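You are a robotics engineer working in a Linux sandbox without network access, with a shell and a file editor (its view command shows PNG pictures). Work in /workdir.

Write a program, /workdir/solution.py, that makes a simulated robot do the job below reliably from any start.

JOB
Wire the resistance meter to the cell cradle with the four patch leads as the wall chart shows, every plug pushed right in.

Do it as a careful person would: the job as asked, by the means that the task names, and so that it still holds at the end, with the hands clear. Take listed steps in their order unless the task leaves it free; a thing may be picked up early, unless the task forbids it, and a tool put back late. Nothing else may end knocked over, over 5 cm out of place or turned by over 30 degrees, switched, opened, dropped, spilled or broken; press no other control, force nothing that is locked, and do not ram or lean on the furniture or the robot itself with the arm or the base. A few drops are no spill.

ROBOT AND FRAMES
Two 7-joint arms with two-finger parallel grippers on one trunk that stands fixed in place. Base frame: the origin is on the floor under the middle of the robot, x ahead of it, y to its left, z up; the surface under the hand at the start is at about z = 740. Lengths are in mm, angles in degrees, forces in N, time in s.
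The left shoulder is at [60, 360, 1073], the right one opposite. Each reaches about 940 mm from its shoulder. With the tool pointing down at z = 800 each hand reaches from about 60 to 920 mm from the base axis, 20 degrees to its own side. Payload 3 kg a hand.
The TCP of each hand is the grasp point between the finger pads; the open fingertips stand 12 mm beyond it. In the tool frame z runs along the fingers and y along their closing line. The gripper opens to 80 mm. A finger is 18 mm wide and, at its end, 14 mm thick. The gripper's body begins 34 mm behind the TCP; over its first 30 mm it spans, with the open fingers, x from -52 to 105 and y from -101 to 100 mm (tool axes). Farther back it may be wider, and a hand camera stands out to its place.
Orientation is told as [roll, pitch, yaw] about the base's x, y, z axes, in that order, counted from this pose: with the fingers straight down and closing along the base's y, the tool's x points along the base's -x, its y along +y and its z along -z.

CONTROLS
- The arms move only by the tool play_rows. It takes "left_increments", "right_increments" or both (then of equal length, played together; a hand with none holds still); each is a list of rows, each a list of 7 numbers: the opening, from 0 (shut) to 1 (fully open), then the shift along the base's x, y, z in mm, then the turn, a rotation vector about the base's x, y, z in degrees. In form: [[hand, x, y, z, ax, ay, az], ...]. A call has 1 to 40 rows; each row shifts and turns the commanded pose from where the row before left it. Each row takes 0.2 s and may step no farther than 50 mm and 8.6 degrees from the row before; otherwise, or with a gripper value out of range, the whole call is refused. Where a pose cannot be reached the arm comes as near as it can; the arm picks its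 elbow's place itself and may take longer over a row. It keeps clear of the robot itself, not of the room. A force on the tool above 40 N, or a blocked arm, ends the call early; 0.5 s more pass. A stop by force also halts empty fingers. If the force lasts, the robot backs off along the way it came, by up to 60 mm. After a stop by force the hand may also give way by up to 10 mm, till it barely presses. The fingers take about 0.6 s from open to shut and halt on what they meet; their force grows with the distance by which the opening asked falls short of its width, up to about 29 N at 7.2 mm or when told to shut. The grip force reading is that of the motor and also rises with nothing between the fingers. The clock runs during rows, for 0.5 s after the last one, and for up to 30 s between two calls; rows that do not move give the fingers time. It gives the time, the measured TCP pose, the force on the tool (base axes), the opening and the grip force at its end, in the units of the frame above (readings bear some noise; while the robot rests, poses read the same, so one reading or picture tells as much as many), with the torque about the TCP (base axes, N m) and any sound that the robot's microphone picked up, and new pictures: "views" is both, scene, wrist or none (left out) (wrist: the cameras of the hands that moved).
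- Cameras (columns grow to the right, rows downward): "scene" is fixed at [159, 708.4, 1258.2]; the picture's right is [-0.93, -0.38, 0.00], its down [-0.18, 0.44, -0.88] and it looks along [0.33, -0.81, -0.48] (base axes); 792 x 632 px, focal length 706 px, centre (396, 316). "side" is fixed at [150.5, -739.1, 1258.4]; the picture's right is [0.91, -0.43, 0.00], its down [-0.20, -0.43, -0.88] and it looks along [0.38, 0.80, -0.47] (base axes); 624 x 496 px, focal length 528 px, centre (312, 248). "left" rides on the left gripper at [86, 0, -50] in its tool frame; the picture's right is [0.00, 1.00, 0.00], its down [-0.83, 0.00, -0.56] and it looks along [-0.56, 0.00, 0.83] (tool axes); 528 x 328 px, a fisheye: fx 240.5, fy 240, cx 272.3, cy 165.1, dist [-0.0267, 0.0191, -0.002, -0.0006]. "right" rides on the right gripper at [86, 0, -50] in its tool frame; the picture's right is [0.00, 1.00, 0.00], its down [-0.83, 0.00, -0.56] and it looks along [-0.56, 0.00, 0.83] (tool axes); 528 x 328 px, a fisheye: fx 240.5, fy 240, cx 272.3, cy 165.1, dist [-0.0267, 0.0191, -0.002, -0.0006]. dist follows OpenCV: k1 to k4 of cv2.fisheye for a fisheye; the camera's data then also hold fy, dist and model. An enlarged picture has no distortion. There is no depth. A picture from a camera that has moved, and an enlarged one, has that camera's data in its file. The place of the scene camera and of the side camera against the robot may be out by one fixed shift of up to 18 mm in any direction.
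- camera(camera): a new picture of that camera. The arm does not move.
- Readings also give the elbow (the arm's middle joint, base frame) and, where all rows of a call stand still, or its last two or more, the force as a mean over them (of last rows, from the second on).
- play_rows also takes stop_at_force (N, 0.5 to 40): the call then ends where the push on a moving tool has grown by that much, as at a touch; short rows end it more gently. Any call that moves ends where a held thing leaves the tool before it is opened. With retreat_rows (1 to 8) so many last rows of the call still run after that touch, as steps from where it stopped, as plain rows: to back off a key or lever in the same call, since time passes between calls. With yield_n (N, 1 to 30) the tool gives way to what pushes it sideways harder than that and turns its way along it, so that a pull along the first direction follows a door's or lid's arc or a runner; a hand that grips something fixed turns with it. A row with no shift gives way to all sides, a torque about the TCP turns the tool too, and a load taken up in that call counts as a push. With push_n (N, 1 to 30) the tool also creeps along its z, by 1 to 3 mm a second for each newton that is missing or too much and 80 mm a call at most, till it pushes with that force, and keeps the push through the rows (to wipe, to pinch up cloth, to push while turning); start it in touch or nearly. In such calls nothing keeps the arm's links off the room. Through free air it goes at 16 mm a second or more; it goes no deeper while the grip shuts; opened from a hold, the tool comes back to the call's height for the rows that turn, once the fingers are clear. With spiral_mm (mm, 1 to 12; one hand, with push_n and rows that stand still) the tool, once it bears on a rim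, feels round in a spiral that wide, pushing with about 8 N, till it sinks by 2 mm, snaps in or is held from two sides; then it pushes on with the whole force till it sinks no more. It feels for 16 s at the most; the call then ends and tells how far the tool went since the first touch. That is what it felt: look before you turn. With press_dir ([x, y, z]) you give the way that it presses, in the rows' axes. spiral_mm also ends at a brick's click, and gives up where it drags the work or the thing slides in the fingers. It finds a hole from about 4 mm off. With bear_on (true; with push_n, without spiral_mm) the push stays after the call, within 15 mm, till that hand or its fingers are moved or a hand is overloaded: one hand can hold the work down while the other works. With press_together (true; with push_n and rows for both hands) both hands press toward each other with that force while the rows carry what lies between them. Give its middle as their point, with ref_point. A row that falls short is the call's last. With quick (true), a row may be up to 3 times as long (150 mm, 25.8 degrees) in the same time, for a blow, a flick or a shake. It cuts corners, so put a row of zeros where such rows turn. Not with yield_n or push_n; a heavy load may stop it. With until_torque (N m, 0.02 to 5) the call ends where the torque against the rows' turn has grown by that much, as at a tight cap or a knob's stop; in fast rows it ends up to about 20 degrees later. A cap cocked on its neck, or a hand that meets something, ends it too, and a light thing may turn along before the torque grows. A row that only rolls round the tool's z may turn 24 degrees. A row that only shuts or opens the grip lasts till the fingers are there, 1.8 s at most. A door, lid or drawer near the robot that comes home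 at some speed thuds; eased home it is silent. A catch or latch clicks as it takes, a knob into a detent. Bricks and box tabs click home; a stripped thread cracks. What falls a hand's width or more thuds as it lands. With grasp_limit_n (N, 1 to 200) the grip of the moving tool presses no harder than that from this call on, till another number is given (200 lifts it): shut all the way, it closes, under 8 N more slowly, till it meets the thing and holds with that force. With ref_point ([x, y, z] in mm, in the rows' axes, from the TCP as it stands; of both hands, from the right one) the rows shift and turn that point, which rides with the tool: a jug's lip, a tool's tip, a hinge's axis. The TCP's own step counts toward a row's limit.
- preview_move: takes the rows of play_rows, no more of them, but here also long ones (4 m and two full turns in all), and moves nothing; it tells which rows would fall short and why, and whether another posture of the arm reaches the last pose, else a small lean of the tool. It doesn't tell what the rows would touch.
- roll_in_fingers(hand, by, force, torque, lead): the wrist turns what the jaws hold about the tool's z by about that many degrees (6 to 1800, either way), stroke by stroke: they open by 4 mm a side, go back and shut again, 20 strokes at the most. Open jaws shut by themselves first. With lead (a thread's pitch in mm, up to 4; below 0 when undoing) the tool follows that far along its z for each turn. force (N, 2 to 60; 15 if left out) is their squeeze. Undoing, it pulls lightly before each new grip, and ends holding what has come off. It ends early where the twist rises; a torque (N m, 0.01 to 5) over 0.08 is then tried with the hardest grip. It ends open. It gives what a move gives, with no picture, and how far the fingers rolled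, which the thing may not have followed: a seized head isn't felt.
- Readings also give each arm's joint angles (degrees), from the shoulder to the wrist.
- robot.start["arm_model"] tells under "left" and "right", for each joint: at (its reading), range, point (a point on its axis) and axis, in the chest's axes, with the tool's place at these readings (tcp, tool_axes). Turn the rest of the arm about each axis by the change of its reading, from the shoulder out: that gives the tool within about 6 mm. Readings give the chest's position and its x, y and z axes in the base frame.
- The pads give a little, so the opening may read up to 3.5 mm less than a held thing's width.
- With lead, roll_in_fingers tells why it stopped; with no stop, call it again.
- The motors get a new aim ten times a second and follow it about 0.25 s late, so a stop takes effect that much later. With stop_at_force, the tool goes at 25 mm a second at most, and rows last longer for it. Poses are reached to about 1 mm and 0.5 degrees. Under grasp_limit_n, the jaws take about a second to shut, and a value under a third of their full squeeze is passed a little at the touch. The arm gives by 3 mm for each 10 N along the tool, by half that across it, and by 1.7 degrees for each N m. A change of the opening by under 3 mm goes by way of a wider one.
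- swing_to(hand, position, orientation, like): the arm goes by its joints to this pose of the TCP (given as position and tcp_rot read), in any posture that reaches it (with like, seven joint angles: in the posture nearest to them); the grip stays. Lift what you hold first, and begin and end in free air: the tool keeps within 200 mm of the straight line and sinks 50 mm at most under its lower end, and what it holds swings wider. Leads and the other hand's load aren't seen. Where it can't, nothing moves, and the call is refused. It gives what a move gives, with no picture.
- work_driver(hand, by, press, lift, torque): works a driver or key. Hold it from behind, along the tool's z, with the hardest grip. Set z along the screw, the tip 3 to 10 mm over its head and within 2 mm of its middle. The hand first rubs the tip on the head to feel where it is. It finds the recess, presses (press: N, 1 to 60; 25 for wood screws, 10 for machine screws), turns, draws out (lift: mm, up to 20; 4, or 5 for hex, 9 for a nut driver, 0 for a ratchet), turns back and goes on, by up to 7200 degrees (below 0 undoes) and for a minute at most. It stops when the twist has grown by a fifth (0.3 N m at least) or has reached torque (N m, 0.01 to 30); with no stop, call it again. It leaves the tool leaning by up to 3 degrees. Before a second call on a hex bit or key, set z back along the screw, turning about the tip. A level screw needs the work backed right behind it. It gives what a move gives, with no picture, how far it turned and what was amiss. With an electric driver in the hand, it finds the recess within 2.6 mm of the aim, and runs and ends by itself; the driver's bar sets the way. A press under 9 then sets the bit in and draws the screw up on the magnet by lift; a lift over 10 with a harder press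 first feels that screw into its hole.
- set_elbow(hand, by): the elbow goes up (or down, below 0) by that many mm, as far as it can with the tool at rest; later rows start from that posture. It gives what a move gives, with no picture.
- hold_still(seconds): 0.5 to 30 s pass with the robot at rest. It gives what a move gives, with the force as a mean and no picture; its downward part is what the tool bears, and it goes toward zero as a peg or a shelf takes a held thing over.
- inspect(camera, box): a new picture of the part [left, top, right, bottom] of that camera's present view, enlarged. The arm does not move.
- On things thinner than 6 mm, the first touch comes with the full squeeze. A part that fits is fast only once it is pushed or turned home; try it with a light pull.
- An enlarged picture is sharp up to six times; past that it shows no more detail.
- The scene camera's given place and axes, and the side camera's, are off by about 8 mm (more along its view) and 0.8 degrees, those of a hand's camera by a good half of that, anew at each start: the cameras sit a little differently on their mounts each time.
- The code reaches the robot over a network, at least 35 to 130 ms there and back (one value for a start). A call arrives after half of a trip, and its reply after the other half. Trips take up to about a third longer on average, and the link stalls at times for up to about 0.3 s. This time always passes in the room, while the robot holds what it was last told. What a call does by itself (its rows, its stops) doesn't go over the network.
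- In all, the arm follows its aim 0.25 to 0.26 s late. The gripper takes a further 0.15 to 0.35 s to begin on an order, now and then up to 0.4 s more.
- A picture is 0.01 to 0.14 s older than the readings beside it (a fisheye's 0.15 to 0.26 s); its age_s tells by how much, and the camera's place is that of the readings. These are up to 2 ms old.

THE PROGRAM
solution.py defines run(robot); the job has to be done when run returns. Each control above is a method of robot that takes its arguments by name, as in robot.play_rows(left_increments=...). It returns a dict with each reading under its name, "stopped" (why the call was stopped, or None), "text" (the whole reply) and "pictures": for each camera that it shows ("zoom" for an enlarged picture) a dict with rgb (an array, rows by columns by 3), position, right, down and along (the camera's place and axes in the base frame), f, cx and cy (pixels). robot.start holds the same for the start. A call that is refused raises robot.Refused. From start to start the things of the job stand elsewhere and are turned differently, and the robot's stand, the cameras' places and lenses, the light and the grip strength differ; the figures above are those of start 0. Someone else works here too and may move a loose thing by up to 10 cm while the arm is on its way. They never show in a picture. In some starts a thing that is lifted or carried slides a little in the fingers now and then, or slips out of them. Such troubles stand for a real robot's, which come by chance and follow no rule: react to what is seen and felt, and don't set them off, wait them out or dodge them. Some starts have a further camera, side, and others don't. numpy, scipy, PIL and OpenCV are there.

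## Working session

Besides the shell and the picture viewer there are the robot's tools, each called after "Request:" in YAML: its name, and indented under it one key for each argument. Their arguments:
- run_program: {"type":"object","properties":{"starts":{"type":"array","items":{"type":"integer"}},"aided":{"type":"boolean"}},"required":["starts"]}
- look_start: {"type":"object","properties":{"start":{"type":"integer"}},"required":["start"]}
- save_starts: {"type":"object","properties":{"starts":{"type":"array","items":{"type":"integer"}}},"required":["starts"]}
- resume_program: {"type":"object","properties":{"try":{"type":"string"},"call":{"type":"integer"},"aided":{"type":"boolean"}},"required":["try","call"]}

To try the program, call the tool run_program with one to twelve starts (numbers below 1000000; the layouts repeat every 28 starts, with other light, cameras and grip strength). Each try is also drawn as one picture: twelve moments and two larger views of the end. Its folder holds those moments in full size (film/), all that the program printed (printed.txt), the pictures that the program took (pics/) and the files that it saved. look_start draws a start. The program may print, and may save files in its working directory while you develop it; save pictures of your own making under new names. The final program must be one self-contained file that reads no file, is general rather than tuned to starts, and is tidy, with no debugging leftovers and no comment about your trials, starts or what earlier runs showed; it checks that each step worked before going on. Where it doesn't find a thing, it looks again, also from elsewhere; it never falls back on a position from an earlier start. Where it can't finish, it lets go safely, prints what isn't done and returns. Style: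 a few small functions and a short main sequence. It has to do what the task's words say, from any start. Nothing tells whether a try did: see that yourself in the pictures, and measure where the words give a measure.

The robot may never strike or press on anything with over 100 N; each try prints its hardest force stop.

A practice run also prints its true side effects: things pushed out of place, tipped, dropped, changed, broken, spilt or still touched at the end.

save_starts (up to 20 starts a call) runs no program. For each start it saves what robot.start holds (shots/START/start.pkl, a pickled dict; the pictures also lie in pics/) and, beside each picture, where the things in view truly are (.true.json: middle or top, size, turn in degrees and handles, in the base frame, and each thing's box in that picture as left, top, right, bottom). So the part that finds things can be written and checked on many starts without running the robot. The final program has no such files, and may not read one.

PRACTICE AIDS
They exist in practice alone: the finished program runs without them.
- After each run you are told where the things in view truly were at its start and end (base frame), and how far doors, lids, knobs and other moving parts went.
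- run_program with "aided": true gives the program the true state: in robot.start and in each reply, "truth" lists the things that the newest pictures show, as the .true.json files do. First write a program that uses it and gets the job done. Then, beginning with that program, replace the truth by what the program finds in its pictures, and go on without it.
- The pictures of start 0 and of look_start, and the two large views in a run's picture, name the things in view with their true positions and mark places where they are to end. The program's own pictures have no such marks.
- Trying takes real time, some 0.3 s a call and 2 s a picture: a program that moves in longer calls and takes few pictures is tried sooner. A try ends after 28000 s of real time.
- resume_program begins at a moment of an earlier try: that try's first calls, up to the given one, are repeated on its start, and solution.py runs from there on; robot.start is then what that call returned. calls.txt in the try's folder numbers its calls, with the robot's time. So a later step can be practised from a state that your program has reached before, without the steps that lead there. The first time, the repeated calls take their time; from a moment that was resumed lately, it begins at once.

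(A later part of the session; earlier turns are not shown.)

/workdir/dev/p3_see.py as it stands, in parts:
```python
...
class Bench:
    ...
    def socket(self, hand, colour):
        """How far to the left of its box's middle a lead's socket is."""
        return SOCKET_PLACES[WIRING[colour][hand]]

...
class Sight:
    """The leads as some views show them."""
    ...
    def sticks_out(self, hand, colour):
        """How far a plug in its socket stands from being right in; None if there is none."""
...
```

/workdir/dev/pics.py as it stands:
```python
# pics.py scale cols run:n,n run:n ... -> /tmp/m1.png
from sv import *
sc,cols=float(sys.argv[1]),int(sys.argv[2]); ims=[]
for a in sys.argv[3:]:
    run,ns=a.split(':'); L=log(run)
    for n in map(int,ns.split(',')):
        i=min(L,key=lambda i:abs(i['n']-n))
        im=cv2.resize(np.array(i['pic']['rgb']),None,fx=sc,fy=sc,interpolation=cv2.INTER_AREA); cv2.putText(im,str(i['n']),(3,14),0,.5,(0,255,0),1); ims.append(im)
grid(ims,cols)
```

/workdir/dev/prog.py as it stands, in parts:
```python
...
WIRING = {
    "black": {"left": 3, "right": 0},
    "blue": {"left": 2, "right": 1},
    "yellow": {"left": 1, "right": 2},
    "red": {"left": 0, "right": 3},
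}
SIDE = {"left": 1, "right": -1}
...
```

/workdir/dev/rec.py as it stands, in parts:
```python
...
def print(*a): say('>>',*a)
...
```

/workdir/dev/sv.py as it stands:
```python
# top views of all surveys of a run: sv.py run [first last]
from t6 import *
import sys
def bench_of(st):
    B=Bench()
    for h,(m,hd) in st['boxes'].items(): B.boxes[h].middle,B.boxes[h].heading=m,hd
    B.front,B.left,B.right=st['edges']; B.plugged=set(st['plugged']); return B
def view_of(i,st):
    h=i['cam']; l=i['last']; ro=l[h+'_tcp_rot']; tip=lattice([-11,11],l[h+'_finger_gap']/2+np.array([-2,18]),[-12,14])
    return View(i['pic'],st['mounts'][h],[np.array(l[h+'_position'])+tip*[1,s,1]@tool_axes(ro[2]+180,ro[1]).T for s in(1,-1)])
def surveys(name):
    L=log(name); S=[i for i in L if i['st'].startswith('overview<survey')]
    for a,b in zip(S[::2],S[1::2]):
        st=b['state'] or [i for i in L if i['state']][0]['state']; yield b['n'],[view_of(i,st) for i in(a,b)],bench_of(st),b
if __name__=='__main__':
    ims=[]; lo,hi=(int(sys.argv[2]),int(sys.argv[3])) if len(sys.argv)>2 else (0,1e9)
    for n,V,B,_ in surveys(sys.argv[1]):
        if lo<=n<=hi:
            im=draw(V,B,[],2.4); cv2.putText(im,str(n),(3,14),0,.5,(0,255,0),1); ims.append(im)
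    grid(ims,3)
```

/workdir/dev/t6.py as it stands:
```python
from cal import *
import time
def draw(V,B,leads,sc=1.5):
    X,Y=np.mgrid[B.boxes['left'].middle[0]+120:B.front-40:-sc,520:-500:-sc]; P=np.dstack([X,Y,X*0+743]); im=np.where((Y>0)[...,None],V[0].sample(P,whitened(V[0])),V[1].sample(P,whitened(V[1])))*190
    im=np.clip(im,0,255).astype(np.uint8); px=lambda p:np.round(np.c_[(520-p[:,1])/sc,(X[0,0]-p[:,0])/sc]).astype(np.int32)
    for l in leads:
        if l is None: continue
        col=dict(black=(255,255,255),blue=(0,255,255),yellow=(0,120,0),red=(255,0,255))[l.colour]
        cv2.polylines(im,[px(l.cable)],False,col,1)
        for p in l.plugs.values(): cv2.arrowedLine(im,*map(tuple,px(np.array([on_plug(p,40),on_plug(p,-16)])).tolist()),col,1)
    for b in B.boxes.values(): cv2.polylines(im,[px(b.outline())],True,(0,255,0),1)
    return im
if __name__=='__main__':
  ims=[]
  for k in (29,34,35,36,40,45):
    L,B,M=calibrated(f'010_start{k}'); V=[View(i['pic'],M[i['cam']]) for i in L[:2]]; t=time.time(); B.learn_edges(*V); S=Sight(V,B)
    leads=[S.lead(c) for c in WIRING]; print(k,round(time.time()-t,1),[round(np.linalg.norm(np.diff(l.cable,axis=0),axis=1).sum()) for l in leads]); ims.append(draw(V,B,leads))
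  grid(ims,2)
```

Request:
run_program:
  starts: [37,69,74,59,35,38,39,42,43,47,32,28]
  aided: true

```text
start 37: the program ran to its end; ended at 759 s after 304 calls; force stops 0; side effects: none; picture: runs/027_start37/film.png
truly, at the start (base frame, mm): red patch lead middle [499.0, 50.0, 743.0]; red banana plug middle [502.0, 306.0, 746.0], turned -1.0 degrees; red banana plug middle [489.0, -206.0, 746.0], turned 1.0 degrees; yellow patch lead middle [411.0, 63.0, 742.0]; yellow banana plug middle [398.0, 321.0, 746.0], turned 3.0 degrees; yellow banana plug middle [421.0, -196.0, 746.0], turned 3.0 degrees; blue patch lead middle [558.0, 112.0, 742.0]; blue banana plug middle [555.0, 371.0, 746.0], turned 0.0 degrees; blue banana plug middle [557.0, -147.0, 746.0], turned 0.0 degrees; black patch lead middle [499.0, 29.0, 742.0]; black banana plug middle [439.0, 281.0, 746.0], turned 12.0 degrees; black banana plug middle [554.0, -225.0, 746.0], turned 12.0 degrees; resistance meter middle [635.0, 170.0, 797.0], turned -90.0 degrees; cell cradle middle [635.0, -80.0, 795.0], turned -90.0 degrees; blue relay middle [563.0, -343.0, 773.0], turned -90.0 degrees; red blade fuse middle [520.0, -343.0, 765.0], turned -90.0 degrees
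truly, at the end (base frame, mm): red patch lead middle [479.0, 35.0, 758.0]; red banana plug middle [574.0, 224.0, 785.0], turned -90.0 degrees; red banana plug middle [574.0, -134.0, 785.0], turned 91.0 degrees; yellow patch lead middle [459.0, 29.0, 759.0]; yellow banana plug middle [574.0, 188.0, 785.0], turned -88.0 degrees; yellow banana plug middle [574.0, -98.0, 785.0], turned 91.0 degrees; blue patch lead middle [480.0, 70.0, 763.0]; blue banana plug middle [574.0, 152.0, 785.0], turned -90.0 degrees; blue banana plug middle [574.0, -62.0, 785.0], turned 88.0 degrees; black patch lead middle [447.0, 17.0, 760.0]; black banana plug middle [574.0, 116.0, 785.0], turned -90.0 degrees; black banana plug middle [574.0, -26.0, 785.0], turned -90.0 degrees; resistance meter middle [635.0, 170.0, 797.0], turned -90.0 degrees; red blade fuse middle [520.0, -343.0, 765.0], turned -90.0 degrees; orange blade fuse middle [483.0, -343.0, 765.0], turned -90.0 degrees; blue relay middle [563.0, -343.0, 773.0], turned -90.0 degrees

start 69: the program ran to its end; ended at 779 s after 314 calls; force stops 0; side effects: none; picture: runs/027_start69/film.png
truly, at the start (base frame, mm): red patch lead middle [406.0, 71.0, 742.0]; red banana plug middle [425.0, 329.0, 746.0], turned -5.0 degrees; red banana plug middle [383.0, -187.0, 746.0], turned -5.0 degrees; yellow patch lead middle [331.0, 75.0, 742.0]; yellow banana plug middle [369.0, 325.0, 746.0], turned -10.0 degrees; yellow banana plug middle [300.0, -174.0, 746.0], turned 6.0 degrees; blue patch lead middle [429.0, -60.0, 742.0]; blue banana plug middle [435.0, 199.0, 746.0], turned -2.0 degrees; blue banana plug middle [419.0, -319.0, 746.0], turned -2.0 degrees; black patch lead middle [318.0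, -32.0, 743.0]; black banana plug middle [282.0, 225.0, 746.0], turned 8.0 degrees; black banana plug middle [354.0, -289.0, 746.0], turned 8.0 degrees; resistance meter middle [535.0, 120.0, 797.0], turned -90.0 degrees; cell cradle middle [500.0, -129.0, 795.0], turned -91.0 degrees; blue relay middle [513.0, -393.0, 773.0], turned -90.0 degrees; blue relay middle [463.0, -393.0, 773.0], turned -90.0 degrees
truly, at the end (base frame, mm): red patch lead middle [385.0, 4.0, 756.0]; red banana plug middle [474.0, 174.0, 785.0], turned -91.0 degrees; red banana plug middle [474.0, -183.0, 785.0], turned -92.0 degrees; yellow patch lead middle [368.0, -23.0, 758.0]; yellow banana plug middle [474.0, 138.0, 785.0], turned -89.0 degrees; yellow banana plug middle [475.0, -148.0, 785.0], turned 92.0 degrees; blue patch lead middle [356.0, -31.0, 765.0]; blue banana plug middle [474.0, 102.0, 785.0], turned 89.0 degrees; blue banana plug middle [474.0, -112.0, 785.0], turned 90.0 degrees; black patch lead middle [343.0, -25.0, 758.0]; black banana plug middle [474.0, 66.0, 785.0], turned -89.0 degrees; black banana plug middle [474.0, -76.0, 785.0], turned 91.0 degrees; resistance meter middle [535.0, 120.0, 797.0], turned -90.0 degrees; cell cradle middle [536.0, -130.0, 795.0], turned -90.0 degrees; red blade fuse middle [420.0, -393.0, 765.0], turned -90.0 degrees; blue relay middle [463.0, -393.0, 773.0], turned -90.0 degrees

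start 74: the program ran to its end; ended at 864 s after 352 calls; force stops 1, the hardest at 40 N; side effects: none; picture: runs/027_start74/film.png
truly, at the start (base frame, mm): red patch lead middle [337.0, 54.0, 742.0]; red banana plug middle [336.0, 308.0, 746.0], turned -2.0 degrees; red banana plug middle [374.0, -191.0, 746.0], turned -8.0 degrees; yellow patch lead middle [285.0, 2.0, 742.0]; yellow banana plug middle [278.0, 261.0, 746.0], turned 1.0 degrees; yellow banana plug middle [289.0, -257.0, 746.0], turned 1.0 degrees; blue patch lead middle [485.0, -90.0, 742.0]; blue banana plug middle [425.0, 161.0, 746.0], turned 13.0 degrees; blue banana plug middle [542.0, -343.0, 746.0], turned 19.0 degrees; black patch lead middle [377.0, 44.0, 743.0]; black banana plug middle [415.0, 299.0, 746.0], turned -9.0 degrees; black banana plug middle [334.0, -211.0, 746.0], turned -5.0 degrees; resistance meter middle [535.0, 70.0, 797.0], turned -90.0 degrees; blue relay middle [513.0, -443.0, 773.0], turned -90.0 degrees; cell cradle middle [535.0, -180.0, 795.0], turned -90.0 degrees; blue relay middle [463.0, -443.0, 773.0], turned -90.0 degrees
truly, at the end (base frame, mm): red patch lead middle [372.0, -62.0, 768.0]; red banana plug middle [474.0, 124.0, 785.0], turned -90.0 degrees; red banana plug middle [474.0, -233.0, 785.0], turned -90.0 degrees; yellow patch lead middle [355.0, -52.0, 757.0]; yellow banana plug middle [474.0, 88.0, 785.0], turned -89.0 degrees; yellow banana plug middle [474.0, -197.0, 785.0], turned 91.0 degrees; blue patch lead middle [364.0, -51.0, 758.0]; blue banana plug middle [474.0, 52.0, 785.0], turned -90.0 degrees; blue banana plug middle [474.0, -161.0, 785.0], turned -90.0 degrees; black patch lead middle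 [368.0, -24.0, 760.0]; black banana plug middle [474.0, 16.0, 785.0], turned -91.0 degrees; black banana plug middle [474.0, -125.0, 785.0], turned 87.0 degrees; cell cradle middle [535.0, -179.0, 795.0], turned -90.0 degrees; resistance meter middle [535.0, 70.0, 797.0], turned -90.0 degrees; red blade fuse middle [420.0, -443.0, 765.0], turned -90.0 degrees; orange blade fuse middle [383.0, -443.0, 765.0], turned -90.0 degrees

start 59: the program ran to its end; ended at 820 s after 324 calls; force stops 0; side effects: none; picture: runs/027_start59/film.png
truly, at the start (base frame, mm): red patch lead middle [418.0, -80.0, 745.0]; red banana plug middle [380.0, 173.0, 746.0], turned -4.0 degrees; red banana plug middle [463.0, -334.0, 746.0], turned -169.0 degrees; yellow patch lead middle [409.0, 15.0, 742.0]; yellow banana plug middle [426.0, 270.0, 746.0], turned 2.0 degrees; yellow banana plug middle [403.0, -241.0, 746.0], turned 7.0 degrees; blue patch lead middle [428.0, -51.0, 744.0]; blue banana plug middle [443.0, 197.0, 746.0], turned 7.0 degrees; blue banana plug middle [430.0, -298.0, 746.0], turned 14.0 degrees; black patch lead middle [347.0, -69.0, 742.0]; black banana plug middle [343.0, 190.0, 746.0], turned 0.0 degrees; black banana plug middle [346.0, -328.0, 746.0], turned 0.0 degrees; cell cradle middle [535.0, -180.0, 795.0], turned -90.0 degrees; resistance meter middle [535.0, 70.0, 797.0], turned -90.0 degrees; blue relay middle [513.0, -443.0, 773.0], turned -90.0 degrees; blue relay middle [463.0, -443.0, 773.0], turned -90.0 degrees
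truly, at the end (base frame, mm): red patch lead middle [384.0, -59.0, 758.0]; red banana plug middle [474.0, 124.0, 785.0], turned -90.0 degrees; red banana plug middle [474.0, -234.0, 785.0], turned -89.0 degrees; yellow patch lead middle [363.0, -42.0, 761.0]; yellow banana plug middle [474.0, 88.0, 785.0], turned -90.0 degrees; yellow banana plug middle [474.0, -198.0, 785.0], turned 90.0 degrees; blue patch lead middle [361.0, -87.0, 757.0]; blue banana plug middle [474.0, 52.0, 785.0], turned -89.0 degrees; blue banana plug middle [473.0, -162.0, 785.0], turned 91.0 degrees; black patch lead middle [342.0, -67.0, 758.0]; black banana plug middle [474.0, 16.0, 785.0], turned -89.0 degrees; black banana plug middle [474.0, -126.0, 785.0], turned 91.0 degrees; cell cradle middle [535.0, -180.0, 795.0], turned -90.0 degrees; resistance meter middle [535.0, 70.0, 797.0], turned -90.0 degrees; red blade fuse middle [420.0, -443.0, 765.0], turned -90.0 degrees; blue relay middle [463.0, -443.0, 773.0], turned -90.0 degrees

start 35: the program ran to its end; ended at 1018 s after 391 calls; force stops 0; side effects: none; picture: runs/027_start35/film.png
truly, at the start (base frame, mm): red patch lead middle [443.0, 31.0, 742.0]; red banana plug middle [499.0, 283.0, 746.0], turned -12.0 degrees; red banana plug middle [380.0, -219.0, 746.0], turned -13.0 degrees; yellow patch lead middle [366.0, 57.0, 742.0]; yellow banana plug middle [406.0, 313.0, 746.0], turned -9.0 degrees; yellow banana plug middle [321.0, -198.0, 746.0], turned -9.0 degrees; blue patch lead middle [454.0, 62.0, 744.0]; blue banana plug middle [454.0, 318.0, 746.0], turned 2.0 degrees; blue banana plug middle [456.0, -186.0, 746.0], turned -22.0 degrees; black patch lead middle [462.0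, -85.0, 743.0]; black banana plug middle [442.0, 168.0, 746.0], turned 6.0 degrees; black banana plug middle [456.0, -342.0, 746.0], turned 0.0 degrees; cell cradle middle [535.0, -180.0, 795.0], turned -90.0 degrees; resistance meter middle [535.0, 70.0, 797.0], turned -90.0 degrees; blue relay middle [513.0, -443.0, 773.0], turned -90.0 degrees; blue relay middle [463.0, -443.0, 773.0], turned -90.0 degrees
truly, at the end (base frame, mm): red patch lead middle [399.0, -36.0, 776.0]; red banana plug middle [474.0, 124.0, 785.0], turned 90.0 degrees; red banana plug middle [474.0, -234.0, 785.0], turned 91.0 degrees; yellow patch lead middle [360.0, -62.0, 757.0]; yellow banana plug middle [474.0, 88.0, 785.0], turned -89.0 degrees; yellow banana plug middle [474.0, -198.0, 785.0], turned 91.0 degrees; blue patch lead middle [355.0, -59.0, 762.0]; blue banana plug middle [474.0, 52.0, 785.0], turned 90.0 degrees; blue banana plug middle [474.0, -162.0, 785.0], turned 88.0 degrees; black patch lead middle [351.0, -80.0, 759.0]; black banana plug middle [474.0, 16.0, 785.0], turned 90.0 degrees; black banana plug middle [474.0, -126.0, 785.0], turned 90.0 degrees; cell cradle middle [535.0, -180.0, 795.0], turned -90.0 degrees; resistance meter middle [535.0, 70.0, 797.0], turned -90.0 degrees; red blade fuse middle [420.0, -443.0, 765.0], turned -90.0 degrees; orange blade fuse middle [383.0, -443.0, 765.0], turned -90.0 degrees

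start 38: the program ran to its end; ended at 750 s after 288 calls; force stops 0; side effects: none; picture: runs/027_start38/film.png
truly, at the start (base frame, mm): red patch lead middle [397.0, 25.0, 742.0]; red banana plug middle [385.0, 284.0, 746.0], turned 2.0 degrees; red banana plug middle [404.0, -234.0, 746.0], turned 2.0 degrees; yellow patch lead middle [304.0, 13.0, 742.0]; yellow banana plug middle [291.0, 271.0, 746.0], turned 2.0 degrees; yellow banana plug middle [312.0, -246.0, 746.0], turned 2.0 degrees; blue patch lead middle [444.0, -30.0, 742.0]; blue banana plug middle [449.0, 229.0, 746.0], turned -1.0 degrees; blue banana plug middle [436.0, -289.0, 746.0], turned -1.0 degrees; black patch lead middle [355.0, 31.0, 742.0]; black banana plug middle [336.0, 289.0, 746.0], turned 4.0 degrees; black banana plug middle [371.0, -228.0, 746.0], turned 4.0 degrees; cell cradle middle [534.0, -186.0, 795.0], turned -90.0 degrees; resistance meter middle [535.0, 70.0, 797.0], turned -90.0 degrees; blue relay middle [513.0, -443.0, 773.0], turned -90.0 degrees; blue relay middle [463.0, -443.0, 773.0], turned -90.0 degrees
truly, at the end (base frame, mm): red patch lead middle [377.0, -65.0, 760.0]; red banana plug middle [474.0, 124.0, 785.0], turned -90.0 degrees; red banana plug middle [474.0, -239.0, 785.0], turned -91.0 degrees; yellow patch lead middle [360.0, -66.0, 756.0]; yellow banana plug middle [474.0, 88.0, 785.0], turned -88.0 degrees; yellow banana plug middle [474.0, -204.0, 785.0], turned 91.0 degrees; blue patch lead middle [369.0, -31.0, 759.0]; blue banana plug middle [472.0, 53.0, 785.0], turned -91.0 degrees; blue banana plug middle [474.0, -168.0, 785.0], turned 91.0 degrees; black patch lead middle [421.0, -15.0, 771.0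]; black banana plug middle [474.0, 16.0, 785.0], turned -92.0 degrees; black banana plug middle [474.0, -132.0, 785.0], turned -92.0 degrees; cell cradle middle [535.0, -186.0, 795.0], turned -90.0 degrees; resistance meter middle [535.0, 70.0, 797.0], turned -90.0 degrees; red blade fuse middle [420.0, -443.0, 765.0], turned -90.0 degrees; blue relay middle [463.0, -443.0, 773.0], turned -90.0 degrees

start 39: the program ran to its end; ended at 897 s after 350 calls; force stops 0; side effects: none; picture: runs/027_start39/film.png
truly, at the start (base frame, mm): red patch lead middle [358.0, 15.0, 742.0]; red banana plug middle [342.0, 274.0, 746.0], turned 3.0 degrees; red banana plug middle [371.0, -244.0, 746.0], turned 3.0 degrees; yellow patch lead middle [282.0, -77.0, 742.0]; yellow banana plug middle [275.0, 182.0, 746.0], turned 1.0 degrees; yellow banana plug middle [285.0, -336.0, 746.0], turned 1.0 degrees; blue patch lead middle [452.0, 36.0, 742.0]; blue banana plug middle [486.0, 293.0, 746.0], turned -8.0 degrees; blue banana plug middle [414.0, -220.0, 746.0], turned -8.0 degrees; black patch lead middle [472.0, -37.0, 742.0]; black banana plug middle [492.0, 220.0, 747.0], turned 11.0 degrees; black banana plug middle [448.0, -296.0, 746.0], turned -5.0 degrees; resistance meter middle [535.0, 70.0, 798.0], turned -90.0 degrees; cell cradle middle [514.0, -152.0, 795.0], turned -90.0 degrees; blue relay middle [463.0, -443.0, 773.0], turned -90.0 degrees; blue relay middle [513.0, -443.0, 773.0], turned -90.0 degrees
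truly, at the end (base frame, mm): red patch lead middle [368.0, -50.0, 758.0]; red banana plug middle [474.0, 123.0, 785.0], turned -89.0 degrees; red banana plug middle [474.0, -206.0, 785.0], turned 92.0 degrees; yellow patch lead middle [351.0, -52.0, 759.0]; yellow banana plug middle [474.0, 87.0, 785.0], turned -89.0 degrees; yellow banana plug middle [474.0, -170.0, 785.0], turned 91.0 degrees; blue patch lead middle [358.0, -30.0, 760.0]; blue banana plug middle [474.0, 51.0, 785.0], turned -90.0 degrees; blue banana plug middle [474.0, -134.0, 785.0], turned 91.0 degrees; black patch lead middle [375.0, -68.0, 759.0]; black banana plug middle [474.0, 15.0, 785.0], turned -90.0 degrees; black banana plug middle [474.0, -98.0, 785.0], turned -90.0 degrees; cell cradle middle [535.0, -152.0, 795.0], turned -90.0 degrees; resistance meter middle [535.0, 69.0, 797.0], turned -90.0 degrees; red blade fuse middle [420.0, -443.0, 765.0], turned -90.0 degrees; orange blade fuse middle [383.0, -443.0, 765.0], turned -90.0 degrees

start 42: the program ran to its end; ended at 673 s after 287 calls; force stops 0; side effects: none; picture: runs/027_start42/film.png
truly, at the start (base frame, mm): red patch lead middle [402.0, 22.0, 742.0]; red banana plug middle [416.0, 280.0, 746.0], turned -4.0 degrees; red banana plug middle [384.0, -237.0, 746.0], turned -4.0 degrees; yellow patch lead middle [313.0, 49.0, 742.0]; yellow banana plug middle [333.0, 306.0, 746.0], turned -5.0 degrees; yellow banana plug middle [288.0, -210.0, 746.0], turned -5.0 degrees; blue patch lead middle [416.0, -63.0, 742.0]; blue banana plug middle [431.0, 196.0, 746.0], turned -4.0 degrees; blue banana plug middle [397.0, -321.0, 746.0], turned -4.0 degrees; black patch lead middle [329.0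, -45.0, 742.0]; black banana plug middle [364.0, 211.0, 746.0], turned -8.0 degrees; black banana plug middle [291.0, -302.0, 746.0], turned -8.0 degrees; resistance meter middle [535.0, 70.0, 797.0], turned -90.0 degrees; cell cradle middle [508.0, -175.0, 795.0], turned -89.0 degrees; blue relay middle [513.0, -443.0, 773.0], turned -90.0 degrees; blue relay middle [463.0, -443.0, 773.0], turned -90.0 degrees
truly, at the end (base frame, mm): red patch lead middle [388.0, -52.0, 757.0]; red banana plug middle [474.0, 124.0, 785.0], turned -90.0 degrees; red banana plug middle [474.0, -228.0, 785.0], turned -90.0 degrees; yellow patch lead middle [356.0, -64.0, 760.0]; yellow banana plug middle [474.0, 88.0, 785.0], turned -89.0 degrees; yellow banana plug middle [474.0, -192.0, 785.0], turned -91.0 degrees; blue patch lead middle [404.0, -71.0, 760.0]; blue banana plug middle [474.0, 52.0, 785.0], turned -90.0 degrees; blue banana plug middle [474.0, -156.0, 785.0], turned 90.0 degrees; black patch lead middle [359.0, -69.0, 760.0]; black banana plug middle [474.0, 16.0, 785.0], turned -90.0 degrees; black banana plug middle [474.0, -120.0, 785.0], turned 99.0 degrees; cell cradle middle [535.0, -174.0, 795.0], turned -90.0 degrees; resistance meter middle [535.0, 70.0, 797.0], turned -90.0 degrees; red blade fuse middle [420.0, -443.0, 765.0], turned -90.0 degrees; blue relay middle [463.0, -443.0, 773.0], turned -90.0 degrees

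start 43: the program ran to its end; ended at 681 s after 278 calls; force stops 0; side effects: none; picture: runs/027_start43/film.png
truly, at the start (base frame, mm): red patch lead middle [389.0, -67.0, 744.0]; red banana plug middle [389.0, 191.0, 746.0], turned -1.0 degrees; red banana plug middle [391.0, -325.0, 746.0], turned 0.0 degrees; yellow patch lead middle [307.0, 14.0, 742.0]; yellow banana plug middle [293.0, 272.0, 746.0], turned 3.0 degrees; yellow banana plug middle [318.0, -245.0, 746.0], turned 3.0 degrees; blue patch lead middle [408.0, 78.0, 743.0]; blue banana plug middle [395.0, 335.0, 746.0], turned 3.0 degrees; blue banana plug middle [418.0, -179.0, 746.0], turned 2.0 degrees; black patch lead middle [345.0, -97.0, 742.0]; black banana plug middle [339.0, 162.0, 746.0], turned 1.0 degrees; black banana plug middle [346.0, -356.0, 746.0], turned 1.0 degrees; cell cradle middle [535.0, -180.0, 795.0], turned -90.0 degrees; resistance meter middle [535.0, 70.0, 797.0], turned -90.0 degrees; blue relay middle [463.0, -443.0, 773.0], turned -90.0 degrees; blue relay middle [513.0, -443.0, 773.0], turned -90.0 degrees
truly, at the end (base frame, mm): red patch lead middle [383.0, -47.0, 761.0]; red banana plug middle [474.0, 124.0, 785.0], turned -90.0 degrees; red banana plug middle [474.0, -234.0, 785.0], turned 91.0 degrees; yellow patch lead middle [359.0, -66.0, 761.0]; yellow banana plug middle [474.0, 88.0, 785.0], turned -89.0 degrees; yellow banana plug middle [474.0, -198.0, 785.0], turned 91.0 degrees; blue patch lead middle [397.0, -33.0, 774.0]; blue banana plug middle [474.0, 53.0, 785.0], turned -90.0 degrees; blue banana plug middle [474.0, -162.0, 785.0], turned 90.0 degrees; black patch lead middle [357.0, -91.0, 759.0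]; black banana plug middle [474.0, 16.0, 785.0], turned -90.0 degrees; black banana plug middle [474.0, -126.0, 785.0], turned 91.0 degrees; cell cradle middle [536.0, -180.0, 795.0], turned -90.0 degrees; resistance meter middle [535.0, 70.0, 797.0], turned -90.0 degrees; red blade fuse middle [420.0, -443.0, 765.0], turned -90.0 degrees; orange blade fuse middle [383.0, -443.0, 765.0], turned -90.0 degrees

start 47: the program ran to its end; ended at 729 s after 271 calls; force stops 0; side effects: none; picture: runs/027_start47/film.png
truly, at the start (base frame, mm): red patch lead middle [394.0, 41.0, 742.0]; red banana plug middle [377.0, 299.0, 746.0], turned 3.0 degrees; red banana plug middle [407.0, -218.0, 746.0], turned 3.0 degrees; yellow patch lead middle [300.0, 0.0, 742.0]; yellow banana plug middle [306.0, 252.0, 746.0], turned 3.0 degrees; yellow banana plug middle [326.0, -246.0, 746.0], turned 1.0 degrees; blue patch lead middle [442.0, -82.0, 742.0]; blue banana plug middle [456.0, 176.0, 746.0], turned -3.0 degrees; blue banana plug middle [425.0, -341.0, 746.0], turned -3.0 degrees; black patch lead middle [330.0, -73.0, 743.0]; black banana plug middle [355.0, 184.0, 746.0], turned -7.0 degrees; black banana plug middle [292.0, -329.0, 746.0], turned -6.0 degrees; resistance meter middle [535.0, 70.0, 797.0], turned -90.0 degrees; cell cradle middle [535.0, -180.0, 795.0], turned -90.0 degrees; blue relay middle [513.0, -443.0, 773.0], turned -90.0 degrees; blue relay middle [463.0, -443.0, 773.0], turned -90.0 degrees
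truly, at the end (base frame, mm): red patch lead middle [374.0, -63.0, 764.0]; red banana plug middle [474.0, 124.0, 785.0], turned -90.0 degrees; red banana plug middle [475.0, -234.0, 785.0], turned -90.0 degrees; yellow patch lead middle [356.0, -63.0, 759.0]; yellow banana plug middle [474.0, 88.0, 785.0], turned -89.0 degrees; yellow banana plug middle [475.0, -198.0, 785.0], turned 91.0 degrees; blue patch lead middle [346.0, -64.0, 761.0]; blue banana plug middle [474.0, 52.0, 785.0], turned -90.0 degrees; blue banana plug middle [475.0, -162.0, 785.0], turned 91.0 degrees; black patch lead middle [345.0, -75.0, 756.0]; black banana plug middle [474.0, 16.0, 785.0], turned -89.0 degrees; black banana plug middle [475.0, -126.0, 785.0], turned 91.0 degrees; cell cradle middle [536.0, -180.0, 795.0], turned -90.0 degrees; resistance meter middle [535.0, 70.0, 797.0], turned -90.0 degrees; red blade fuse middle [420.0, -443.0, 765.0], turned -90.0 degrees; blue relay middle [463.0, -443.0, 773.0], turned -90.0 degrees

start 32: the program ran to its end; ended at 766 s after 307 calls; force stops 1, the hardest at 40 N; side effects: none; picture: runs/027_start32/film.png
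truly, at the start (base frame, mm): red patch lead middle [400.0, -89.0, 743.0]; red banana plug middle [388.0, 168.0, 746.0], turned 1.0 degrees; red banana plug middle [399.0, -348.0, 746.0], turned -178.0 degrees; yellow patch lead middle [309.0, -25.0, 742.0]; yellow banana plug middle [296.0, 233.0, 746.0], turned 2.0 degrees; yellow banana plug middle [318.0, -285.0, 746.0], turned 2.0 degrees; blue patch lead middle [420.0, -15.0, 742.0]; blue banana plug middle [414.0, 240.0, 746.0], turned -3.0 degrees; blue banana plug middle [411.0, -273.0, 746.0], turned 1.0 degrees; black patch lead middle [415.0, 50.0, 743.0]; black banana plug middle [466.0, 302.0, 746.0], turned -10.0 degrees; black banana plug middle [350.0, -201.0, 746.0], turned -13.0 degrees; resistance meter middle [535.0, 70.0, 797.0], turned -90.0 degrees; cell cradle middle [535.0, -180.0, 795.0], turned -90.0 degrees; blue relay middle [513.0, -443.0, 773.0], turned -90.0 degrees; blue relay middle [463.0, -443.0, 773.0], turned -90.0 degrees
truly, at the end (base frame, mm): red patch lead middle [392.0, -69.0, 758.0]; red banana plug middle [474.0, 124.0, 785.0], turned -90.0 degrees; red banana plug middle [475.0, -234.0, 785.0], turned -91.0 degrees; yellow patch lead middle [357.0, -62.0, 759.0]; yellow banana plug middle [474.0, 88.0, 785.0], turned -89.0 degrees; yellow banana plug middle [475.0, -198.0, 785.0], turned 91.0 degrees; blue patch lead middle [348.0, -75.0, 765.0]; blue banana plug middle [474.0, 52.0, 785.0], turned -90.0 degrees; blue banana plug middle [474.0, -162.0, 785.0], turned -90.0 degrees; black patch lead middle [397.0, 6.0, 761.0]; black banana plug middle [474.0, 16.0, 785.0], turned -89.0 degrees; black banana plug middle [474.0, -126.0, 785.0], turned 89.0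 degrees; cell cradle middle [536.0, -180.0, 795.0], turned -90.0 degrees; resistance meter middle [535.0, 70.0, 797.0], turned -90.0 degrees; red blade fuse middle [420.0, -443.0, 765.0], turned -90.0 degrees; blue relay middle [463.0, -443.0, 773.0], turned -90.0 degrees

start 28: the program ran to its end; ended at 727 s after 286 calls; force stops 0; side effects: none; picture: runs/027_start28/film.png
truly, at the start (base frame, mm): red patch lead middle [390.0, 22.0, 742.0]; red banana plug middle [343.0, 276.0, 746.0], turned 10.0 degrees; red banana plug middle [433.0, -234.0, 746.0], turned 10.0 degrees; yellow patch lead middle [340.0, -73.0, 742.0]; yellow banana plug middle [325.0, 185.0, 746.0], turned 3.0 degrees; yellow banana plug middle [351.0, -332.0, 746.0], turned 3.0 degrees; blue patch lead middle [477.0, 42.0, 744.0]; blue banana plug middle [466.0, 298.0, 746.0], turned 2.0 degrees; blue banana plug middle [470.0, -216.0, 746.0], turned -1.0 degrees; black patch lead middle [456.0, -55.0, 742.0]; black banana plug middle [458.0, 199.0, 746.0], turned -3.0 degrees; black banana plug middle [440.0, -311.0, 746.0], turned -8.0 degrees; resistance meter middle [585.0, 70.0, 797.0], turned -90.0 degrees; cell cradle middle [585.0, -180.0, 795.0], turned -90.0 degrees; blue relay middle [513.0, -443.0, 773.0], turned -90.0 degrees; blue relay middle [563.0, -443.0, 773.0], turned -90.0 degrees
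truly, at the end (base frame, mm): red patch lead middle [426.0, -52.0, 758.0]; red banana plug middle [524.0, 124.0, 785.0], turned -91.0 degrees; red banana plug middle [524.0, -234.0, 785.0], turned -88.0 degrees; yellow patch lead middle [410.0, -55.0, 758.0]; yellow banana plug middle [524.0, 88.0, 785.0], turned -89.0 degrees; yellow banana plug middle [525.0, -198.0, 785.0], turned 91.0 degrees; blue patch lead middle [468.0, -57.0, 765.0]; blue banana plug middle [524.0, 52.0, 785.0], turned -90.0 degrees; blue banana plug middle [524.0, -162.0, 785.0], turned 90.0 degrees; black patch lead middle [449.0, -40.0, 758.0]; black banana plug middle [524.0, 16.0, 785.0], turned -90.0 degrees; black banana plug middle [525.0, -126.0, 785.0], turned 90.0 degrees; cell cradle middle [586.0, -180.0, 795.0], turned -90.0 degrees; resistance meter middle [585.0, 70.0, 797.0], turned -90.0 degrees; red blade fuse middle [470.0, -443.0, 765.0], turned -90.0 degrees; orange blade fuse middle [433.0, -443.0, 765.0], turned -90.0 degrees
```

```bash
cd /workdir/dev; for s in 38 59; do echo "-- $s"; grep -E "push|== .*(blue|press)" /workdir/runs/027_start$s/log.txt | cut -c1-150 | grep -A8 -E "plug_in hold\(blue" | cut -c1-150; grep outs /workdir/runs/027_start$s/log.txt | tail -2 | sed 's/np.float64//g'; done; cat > dp.py <<'EOF'
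# depth of seated plugs: truth against vision
from sv import *
import glob,os
from multiprocessing import Pool
def f(name):
    out=[]
    for n,V,B,i in list(surveys(name))[-2:]:
        T={}
        for t in i['truth']: T.setdefault(t['name'],[]).append(t)
        if 'resistance meter' not in T or 'cell cradle' not in T: continue
        S=Sight(V,B)
        for h,c in B.plugged:
            bx=T['resistance meter' if h=='left' else 'cell cradle'][0]['centre']; y=bx[1]+B.socket(h,c)
            p=[t['centre'] for t in T.get(c+' banana plug',[]) if abs(t['centre'][1]-y)<5 and t['centre'][2]>780]
            if p: out.append((name,n,h,c,bx[0]-61-p[0][0],S.sticks_out(h,c),B.boxes[h].middle[0]-bx[0]+50))
    return out
if __name__=='__main__':
    R=sum(Pool(2).map(f,[os.path.basename(d) for d in sorted(glob.glob('/workdir/runs/02[467]*'))]),[]); pickle.dump(R,open('/tmp/dp.pkl','wb'))
    for h in SIDE:
        for c in WIRING:
            v=np.array([r[5] for r in R if r[2:4]==(h,c) and r[4]<=1 and r[5] is not None]); print(h,c,len(v),np.percentile(v,[0,10,50,90,100]))
    print([r for r in R if r[4]>1])
EOF
python3 dp.py
```

```text
-- 38
== #220 plug_in hold(blue,left,[321, 224, 756, 77, 34],s=0,o20)
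#236 t619 l [455.5,52.5,800.3] h-2 l33 F[-8,0,0] g11.0 q[-81,-42,122,145,-35,-12,-90] e1280 push_home<plug_in  STOP  it sank and bears again, or is he
>> push meter False 10.6
#237 t622 l [457.7,53.3,800.4] h-2 l32 F[-23,4,2] g11.0 q[-84,-42,123,145,-36,-16,-91] e1275 push_home<plug_in  
== #241 press_again left blue 3
>> push again 6.701509114700497
>> push again 1.501583533813241
== #265 plug_in hold(blue,right,[336, -254, 756, -70, 34],s=0,o20)
#280 t732 r [465.1,-167.5,796.4] h-0 l31 F[-6,0,0] g10.1 q[10,19,11,142,-125,18,-37] e1343 push_home<plug_in ['heard: snap'] STOP  it sank and bears a
>> push cradle True -0.5
>> outs {('left', 'red'): (-0.5), ('left', 'black'): (-1.5), ('right', 'black'): (-3.5), ('left', 'blue'): (4.0), ('left', 'yellow'): (-0.5), ('right', 'yellow'): (-1.0), ('right', 'red'): (-1.0)}
>> outs {('left', 'red'): (-1.0), ('left', 'black'): (-1.5), ('right', 'black'): (-3.0), ('left', 'blue'): (4.5), ('left', 'yellow'): (-0.5), ('right', 'yellow'): (-1.0), ('right', 'blue'): (-1.0), ('right', 'red'): (-1.0)}
-- 59
== #180 plug_in hold(blue,right,[323, -294, 756, -93, 34],s=0,o44)
#195 t464 r [465.2,-160.5,795.8] h0 l32 F[-7,-1,0] g10.8 q[-5,21,28,143,-121,25,-43] e1342 push_home<plug_in ['heard: snap'] 
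>> push cradle True -0.8
== #203 plug_in hold(blue,left,[330, 172, 756, 122, 34],s=0,o20)
#217 t519 l [462.7,51.7,794.8] h-1 l33 F[-6,2,1] g10.6 q[20,25,16,135,-106,26,-46] e1328 push_home<plug_in ['heard: snap'] STOP  it sank and bears aga
>> push meter True 1.3
#263 t657 l [455.1,89.2,799.9] h-2 l32 F[-8,0,0] g11.0 q[-13,28,45,141,-112,35,-51] e1324 push_home<plug_in  STOP  it sank and bears again, or is held
>> push meter False 9.0
#264 t661 l [456.3,89.2,799.9] h-2 l32 F[-23,5,3] g11.0 q[-14,28,45,140,-114,33,-51] e1322 push_home<plug_in  
== #268 press_again left yellow 3
>> push again 9.799262638635312
>> push again 1.6997585994566762
>> outs {('right', 'black'): (-2.5), ('left', 'blue'): (1.0), ('right', 'red'): (-1.5), ('left', 'black'): (-2.5), ('left', 'yellow'): (-0.5), ('left', 'red'): (-1.0), ('right', 'blue'): (0.5)}
>> outs {('right', 'yellow'): (-1.0), ('right', 'black'): (-3.0), ('left', 'blue'): (1.0), ('right', 'red'): (-1.5), ('left', 'black'): (-2.5), ('left', 'yellow'): (0.0), ('left', 'red'): (-1.0), ('right', 'blue'): (0.5)}
left black 63 [-6.  -4.  -1.   0.5  2. ]
left blue 53 [-1.   0.5  1.5  2.5  4. ]
left yellow 63 [-3.  -1.   0.5  1.5  3. ]
left red 62 [-2.5 -1.   0.   1.   2.5]
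right black 63 [-6.  -6.  -3.  -0.6  0. ]
right blue 50 [-2.  -0.5  0.5  1.   1.5]
right yellow 60 [-4.   -1.05 -0.5   0.5   1.  ]
right red 53 [-5.5 -1.5 -0.5  0.   1. ]
[('024_start16', 276, 'right', 'blue', 2.0, np.float64(2.0), np.float64(-0.5644801057870268)), ('024_start16', 299, 'right', 'blue', 2.0, np.float64(2.0), np.float64(-0.5644801057870268)), ('024_start17', 301, 'right', 'yellow', 3.0, np.float64(3.5), np.float64(-1.7489627037015794)), ('024_start17', 321, 'right', 'yellow', 3.0, np.float64(3.5), np.float64(-1.7489627037015794)), ('027_start38', 265, 'left', 'blue', 2.0, np.float64(4.0), np.float64(0.7906230515135917)), ('027_start38', 288, 'left', 'blue', 2.0, np.float64(4.5), np.float64(0.7906230515135917))]
```

```bash
cd /workdir/runs; sed -n '/#220 plug_in/,/#265 plug_in/p' 027_start38/log.txt | cut -c1-160 | grep -v -E "withdraw|pic" | tail -22; grep -h -B1 "push again" 02[67]*/log.txt | grep -v "^--" | paste - - | awk '{print $3,$4,$5,$6,$7,$8,$9,$12,$13,$NF}' | cut -c1-150
```

```text
>> push meter False 10.6
#237 t622 l [457.7,53.3,800.4] h-2 l32 F[-23,4,2] g11.0 q[-84,-42,123,145,-36,-16,-91] e1275 push_home<plug_in  
== #241 press_again left blue 3
#242 t638 l [434.6,50.6,834.1] h-0 l34 F[0,0,0] g19.7 q[-73,-40,110,142,-75,-12,-53] e1296 travel<take_plugged<press_again  
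#243 t640 l [460.3,51.6,792.9] h-0 l34 F[0,0,0] g19.7 q[-77,-56,112,137,-67,-23,-52] e1221 take_plugged<press_again<plug_in  
#244 t642 l [463.8,51.2,795.2] h-0 l34 F[0,0,0] g19.6 q[-78,-55,113,137,-67,-22,-53] e1230 take_plugged<press_again<plug_in  
#245 t643 l [463.8,51.5,795.2] h-0 l34 F[0,0,0] g10.6 q[-78,-55,113,137,-67,-22,-53] e1229 grip<take_plugged<press_again  
#246 t647 l [470.5,51.8,795.2] h-1 l34 F[-21,6,1] g10.6 q[-81,-54,114,135,-69,-21,-53] e1233 press_again<plug_in  
>> push again 6.701509114700497
#251 t662 l [437.1,51.9,832.0] h0 l34 F[0,0,0] g20.8 q[-73,-41,110,144,-65,-13,-61] e1294 travel<take_plugged<press_again  
#252 t665 l [462.5,51.2,791.5] h0 l34 F[0,0,0] g20.8 q[-79,-53,115,139,-60,-21,-60] e1235 take_plugged<press_again<plug_in  
#253 t666 l [463.6,51.8,794.0] h0 l34 F[0,0,0] g20.8 q[-80,-52,115,139,-60,-21,-60] e1237 take_plugged<press_again<plug_in  
#254 t668 l [463.0,50.8,795.9] h0 l34 F[0,0,0] g20.8 q[-80,-52,115,139,-61,-20,-60] e1241 take_plugged<press_again<plug_in  
#255 t669 l [463.0,51.5,795.8] h0 l34 F[0,2,0] g10.7 q[-79,-52,115,139,-61,-20,-60] e1243 grip<take_plugged<press_again  
#256 t673 l [464.5,51.8,795.8] h0 l33 F[-22,7,1] g10.6 q[-82,-49,117,138,-63,-17,-60] e1253 press_again<plug_in  
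>> push again 1.501583533813241
#261 t689 l [401.1,200.7,1002.3] h0 l14 F[0,0,0] g79.9 q[-117,38,141,161,-44,45,-122] e1363 look_down<overview<survey  
#262 t694 l [401.5,200.9,1002.4] h0 l14 F[-1,0,-1] g79.9 q[36,-31,-10,163,-20,37,-139] e1387 untwist<look_down<overview  
#263 t698 r [408.6,-199.1,998.7] h0 l14 F[0,1,0] g79.4 q[41,-30,-17,162,-25,36,-136] e1386 look_down<overview<survey  
>> cell 0.5
>> outs {('left', 'red'): np.float64(-0.5), ('left', 'black'): np.float64(-1.5), ('right', 'black'): np.float64(-3.5), ('left', 'blue'): np.float64(4.0), ('left
== #265 plug_in hold(blue,right,[336, -254, 756, -70, 34],s=0,o20)
l [468.0,65.9,795.5] h-1 l33 F[-21,4,3] g10.5 q[-105,-32,139,130,-115,1,-23] ['heard: snap'] 6.298196745976028
l [462.9,65.9,794.6] h-1 l33 F[-22,4,5] g10.5 q[-106,-31,140,131,-112,2,-26] >> push 0.2991897248128194
r [469.3,-161.6,796.2] h0 l33 F[-20,-1,3] g10.1 q[-91,-46,121,155,-27,-32,-105] ['heard: snap'] 8.299393187140941
r [461.0,-161.6,794.6] h0 l33 F[-22,0,4] g10.4 q[-125,-23,152,138,-140,9,-10] >> push 0.39940200225438416
l [471.3,52.6,795.8] h-0 l34 F[-20,4,5] g10.6 q[31,24,4,133,-107,21,-43] >> push 10.200133280929334
l [465.1,52.2,795.1] h-0 l33 F[-22,4,4] g10.6 q[20,25,16,134,-108,25,-45] ['heard: snap'] 3.3999101239329947
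l [462.2,52.0,795.0] h-0 l33 F[-23,3,3] g10.7 q[4,28,32,135,-108,32,-48] >> push 0.5004923943891559
r [461.3,-233.8,794.9] h1 l33 F[-22,0,3] g11.1 q[-129,-21,150,142,-163,11,7] >> push 0.60457140073782
l [462.4,65.7,794.5] h0 l34 F[-22,2,4] g10.6 q[10,25,25,136,-111,28,-44] >> push 0.5015903308878191
l [569.1,152.0,795.3] h-0 l33 F[-21,1,4] g10.4 q[-6,31,24,127,-117,20,-56] ['heard: snap'] 6.699065700144327
l [563.3,151.9,795.2] h0 l33 F[-23,1,3] g10.9 q[-12,32,31,128,-118,24,-57] >> push 0.8985402831351396
r [463.6,-76.4,795.3] h1 l33 F[-22,-6,3] g10.7 q[6,25,27,137,-112,28,-46] >> push 0.6994406036451244
r [461.3,-40.1,794.4] h1 l33 F[-22,-8,4] g11.1 q[24,25,13,133,-105,25,-46] >> push 0.30109318715966654
r [461.5,-4.5,794.7] h1 l33 F[-23,-5,1] g10.8 q[8,32,34,130,-103,35,-52] >> push 0.6043817858916506
r [462.7,-112.4,794.9] h0 l33 F[-23,-6,4] g10.7 q[12,22,17,140,-117,23,-40] >> push 0.897791032548149
l [465.1,101.1,794.4] h-0 l33 F[-21,3,4] g10.3 q[16,22,14,138,-117,22,-39] >> push 4.801261696525743
l [460.3,101.5,795.0] h-0 l33 F[-22,1,2] g10.6 q[-14,29,44,141,-117,34,-48] >> push 0.8003321276910603
r [464.0,-130.3,794.7] h0 l33 F[-22,-2,2] g10.7 q[-89,-43,125,154,-19,-26,-109] ['heard: snap'] 2.0003849111921
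l [463.1,52.3,794.3] h-1 l33 F[-22,2,3] g10.6 q[-1,30,37,136,-110,34,-49] >> push 1.3032639363552199
l [461.2,88.3,794.8] h-1 l33 F[-22,3,4] g10.5 q[13,23,19,138,-114,24,-42] >> push 1.2043949709688506
l [459.2,87.6,794.5] h-0 l33 F[-22,5,4] g10.7 q[13,23,20,138,-114,25,-42] >> push 0.2999940224370173
l [461.5,15.6,795.1] h-1 l33 F[-22,4,3] g10.3 q[-84,-42,136,142,11,-10,-128] >> push 0.2987314849453492
r [460.4,-121.5,794.7] h-2 l33 F[-23,0,2] g10.8 q[-89,-41,128,154,-10,-23,-115] >> push 0.5720928359724478
l [462.3,51.7,794.1] h-0 l33 F[-23,6,3] g10.7 q[13,26,23,135,-108,28,-45] >> push 0.19999601495799257
l [469.8,124.3,796.0] h-1 l33 F[-20,-1,2] g10.4 q[-84,-52,116,149,-42,-30,-86] ['heard: snap'] 8.203624225753154
l [461.4,124.4,794.5] h-0 l33 F[-23,3,3] g10.3 q[-119,-25,149,135,-132,8,-14] >> push 0.29999402243696044
l [468.7,52.0,795.4] h-1 l33 F[-21,4,3] g11.0 q[25,25,10,134,-106,23,-46] >> push 4.499936373622242
l [465.9,51.9,795.4] h-1 l33 F[-22,5,2] g10.9 q[14,26,22,134,-107,27,-47] >> push 2.5026235140902857
l [464.1,52.0,794.7] h-0 l33 F[-22,6,3] g10.9 q[-2,30,38,135,-109,34,-50] >> push 0.3026546203194228
l [462.3,88.2,794.5] h-1 l33 F[-22,3,2] g10.9 q[16,23,15,137,-115,23,-41] >> push 0.504089597601519
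l [461.5,51.7,794.9] h-1 l33 F[-22,5,4] g10.6 q[21,25,15,134,-107,24,-45] >> push 0.5061476327168534
l [470.5,51.8,795.2] h-1 l34 F[-21,6,1] g10.6 q[-81,-54,114,135,-69,-21,-53] >> push 6.701509114700497
l [464.5,51.8,795.8] h0 l33 F[-22,7,1] g10.6 q[-82,-49,117,138,-63,-17,-60] >> push 1.501583533813241
l [465.8,86.8,794.9] h0 l33 F[-22,6,2] g10.3 q[-4,27,36,138,-112,31,-48] >> push 3.203810143308129
l [462.5,87.0,794.2] h-0 l34 F[-23,5,2] g10.9 q[-89,-39,134,150,2,-19,-126] >> push 0.6025721057387682
l [468.9,51.2,794.0] h-0 l34 F[-21,7,2] g10.8 q[10,27,26,134,-108,30,-47] >> push 6.0998726550739395
l [470.0,51.1,793.9] h-0 l33 F[-20,5,0] g10.4 q[-86,-42,130,145,-11,-15,-112] ['heard: snap'] 7.101144094591201
l [462.2,50.7,794.6] h0 l34 F[-23,5,2] g11.0 q[-79,-55,113,136,-69,-23,-51] >> push 0.30063989500209054
r [468.7,-161.8,795.0] h0 l33 F[-21,0,2] g11.1 q[-90,-47,120,154,-30,-32,-102] ['heard: snap'] 7.000073381082969
r [461.9,-161.9,794.5] h0 l33 F[-23,0,3] g11.0 q[-126,-23,152,138,-140,9,-11] >> push 0.29992612114243244
l [471.3,87.5,793.9] h-0 l34 F[-19,4,1] g10.7 q[-81,-55,113,142,-55,-27,-67] ['heard: snap'] 9.799262638635312
l [462.1,87.1,794.5] h0 l33 F[-22,5,1] g10.5 q[-109,-29,142,132,-122,4,-18] >> push 1.6997585994566762
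r [460.4,-197.1,793.9] h-0 l33 F[-23,-2,3] g10.7 q[-130,-21,153,140,-148,10,-5] >> push 0.4047100017221299
l [466.6,51.6,795.4] h-0 l33 F[-22,3,2] g10.9 q[-86,-41,131,146,-8,-14,-114] >> push 3.8000616891378156
l [463.9,51.7,794.3] h-0 l34 F[-22,4,2] g10.6 q[-79,-54,114,137,-66,-22,-54] >> push 1.6000621178586218
```

```bash
cd /workdir/dev; grep -h "^>> push [cm]" /workdir/runs/02[467]*/log.txt | awk '{print $4}' | sort | uniq -c; python3 pics.py 0.9 3 027_start38:232,264,287
```

```text
     32 False
    275 True
```

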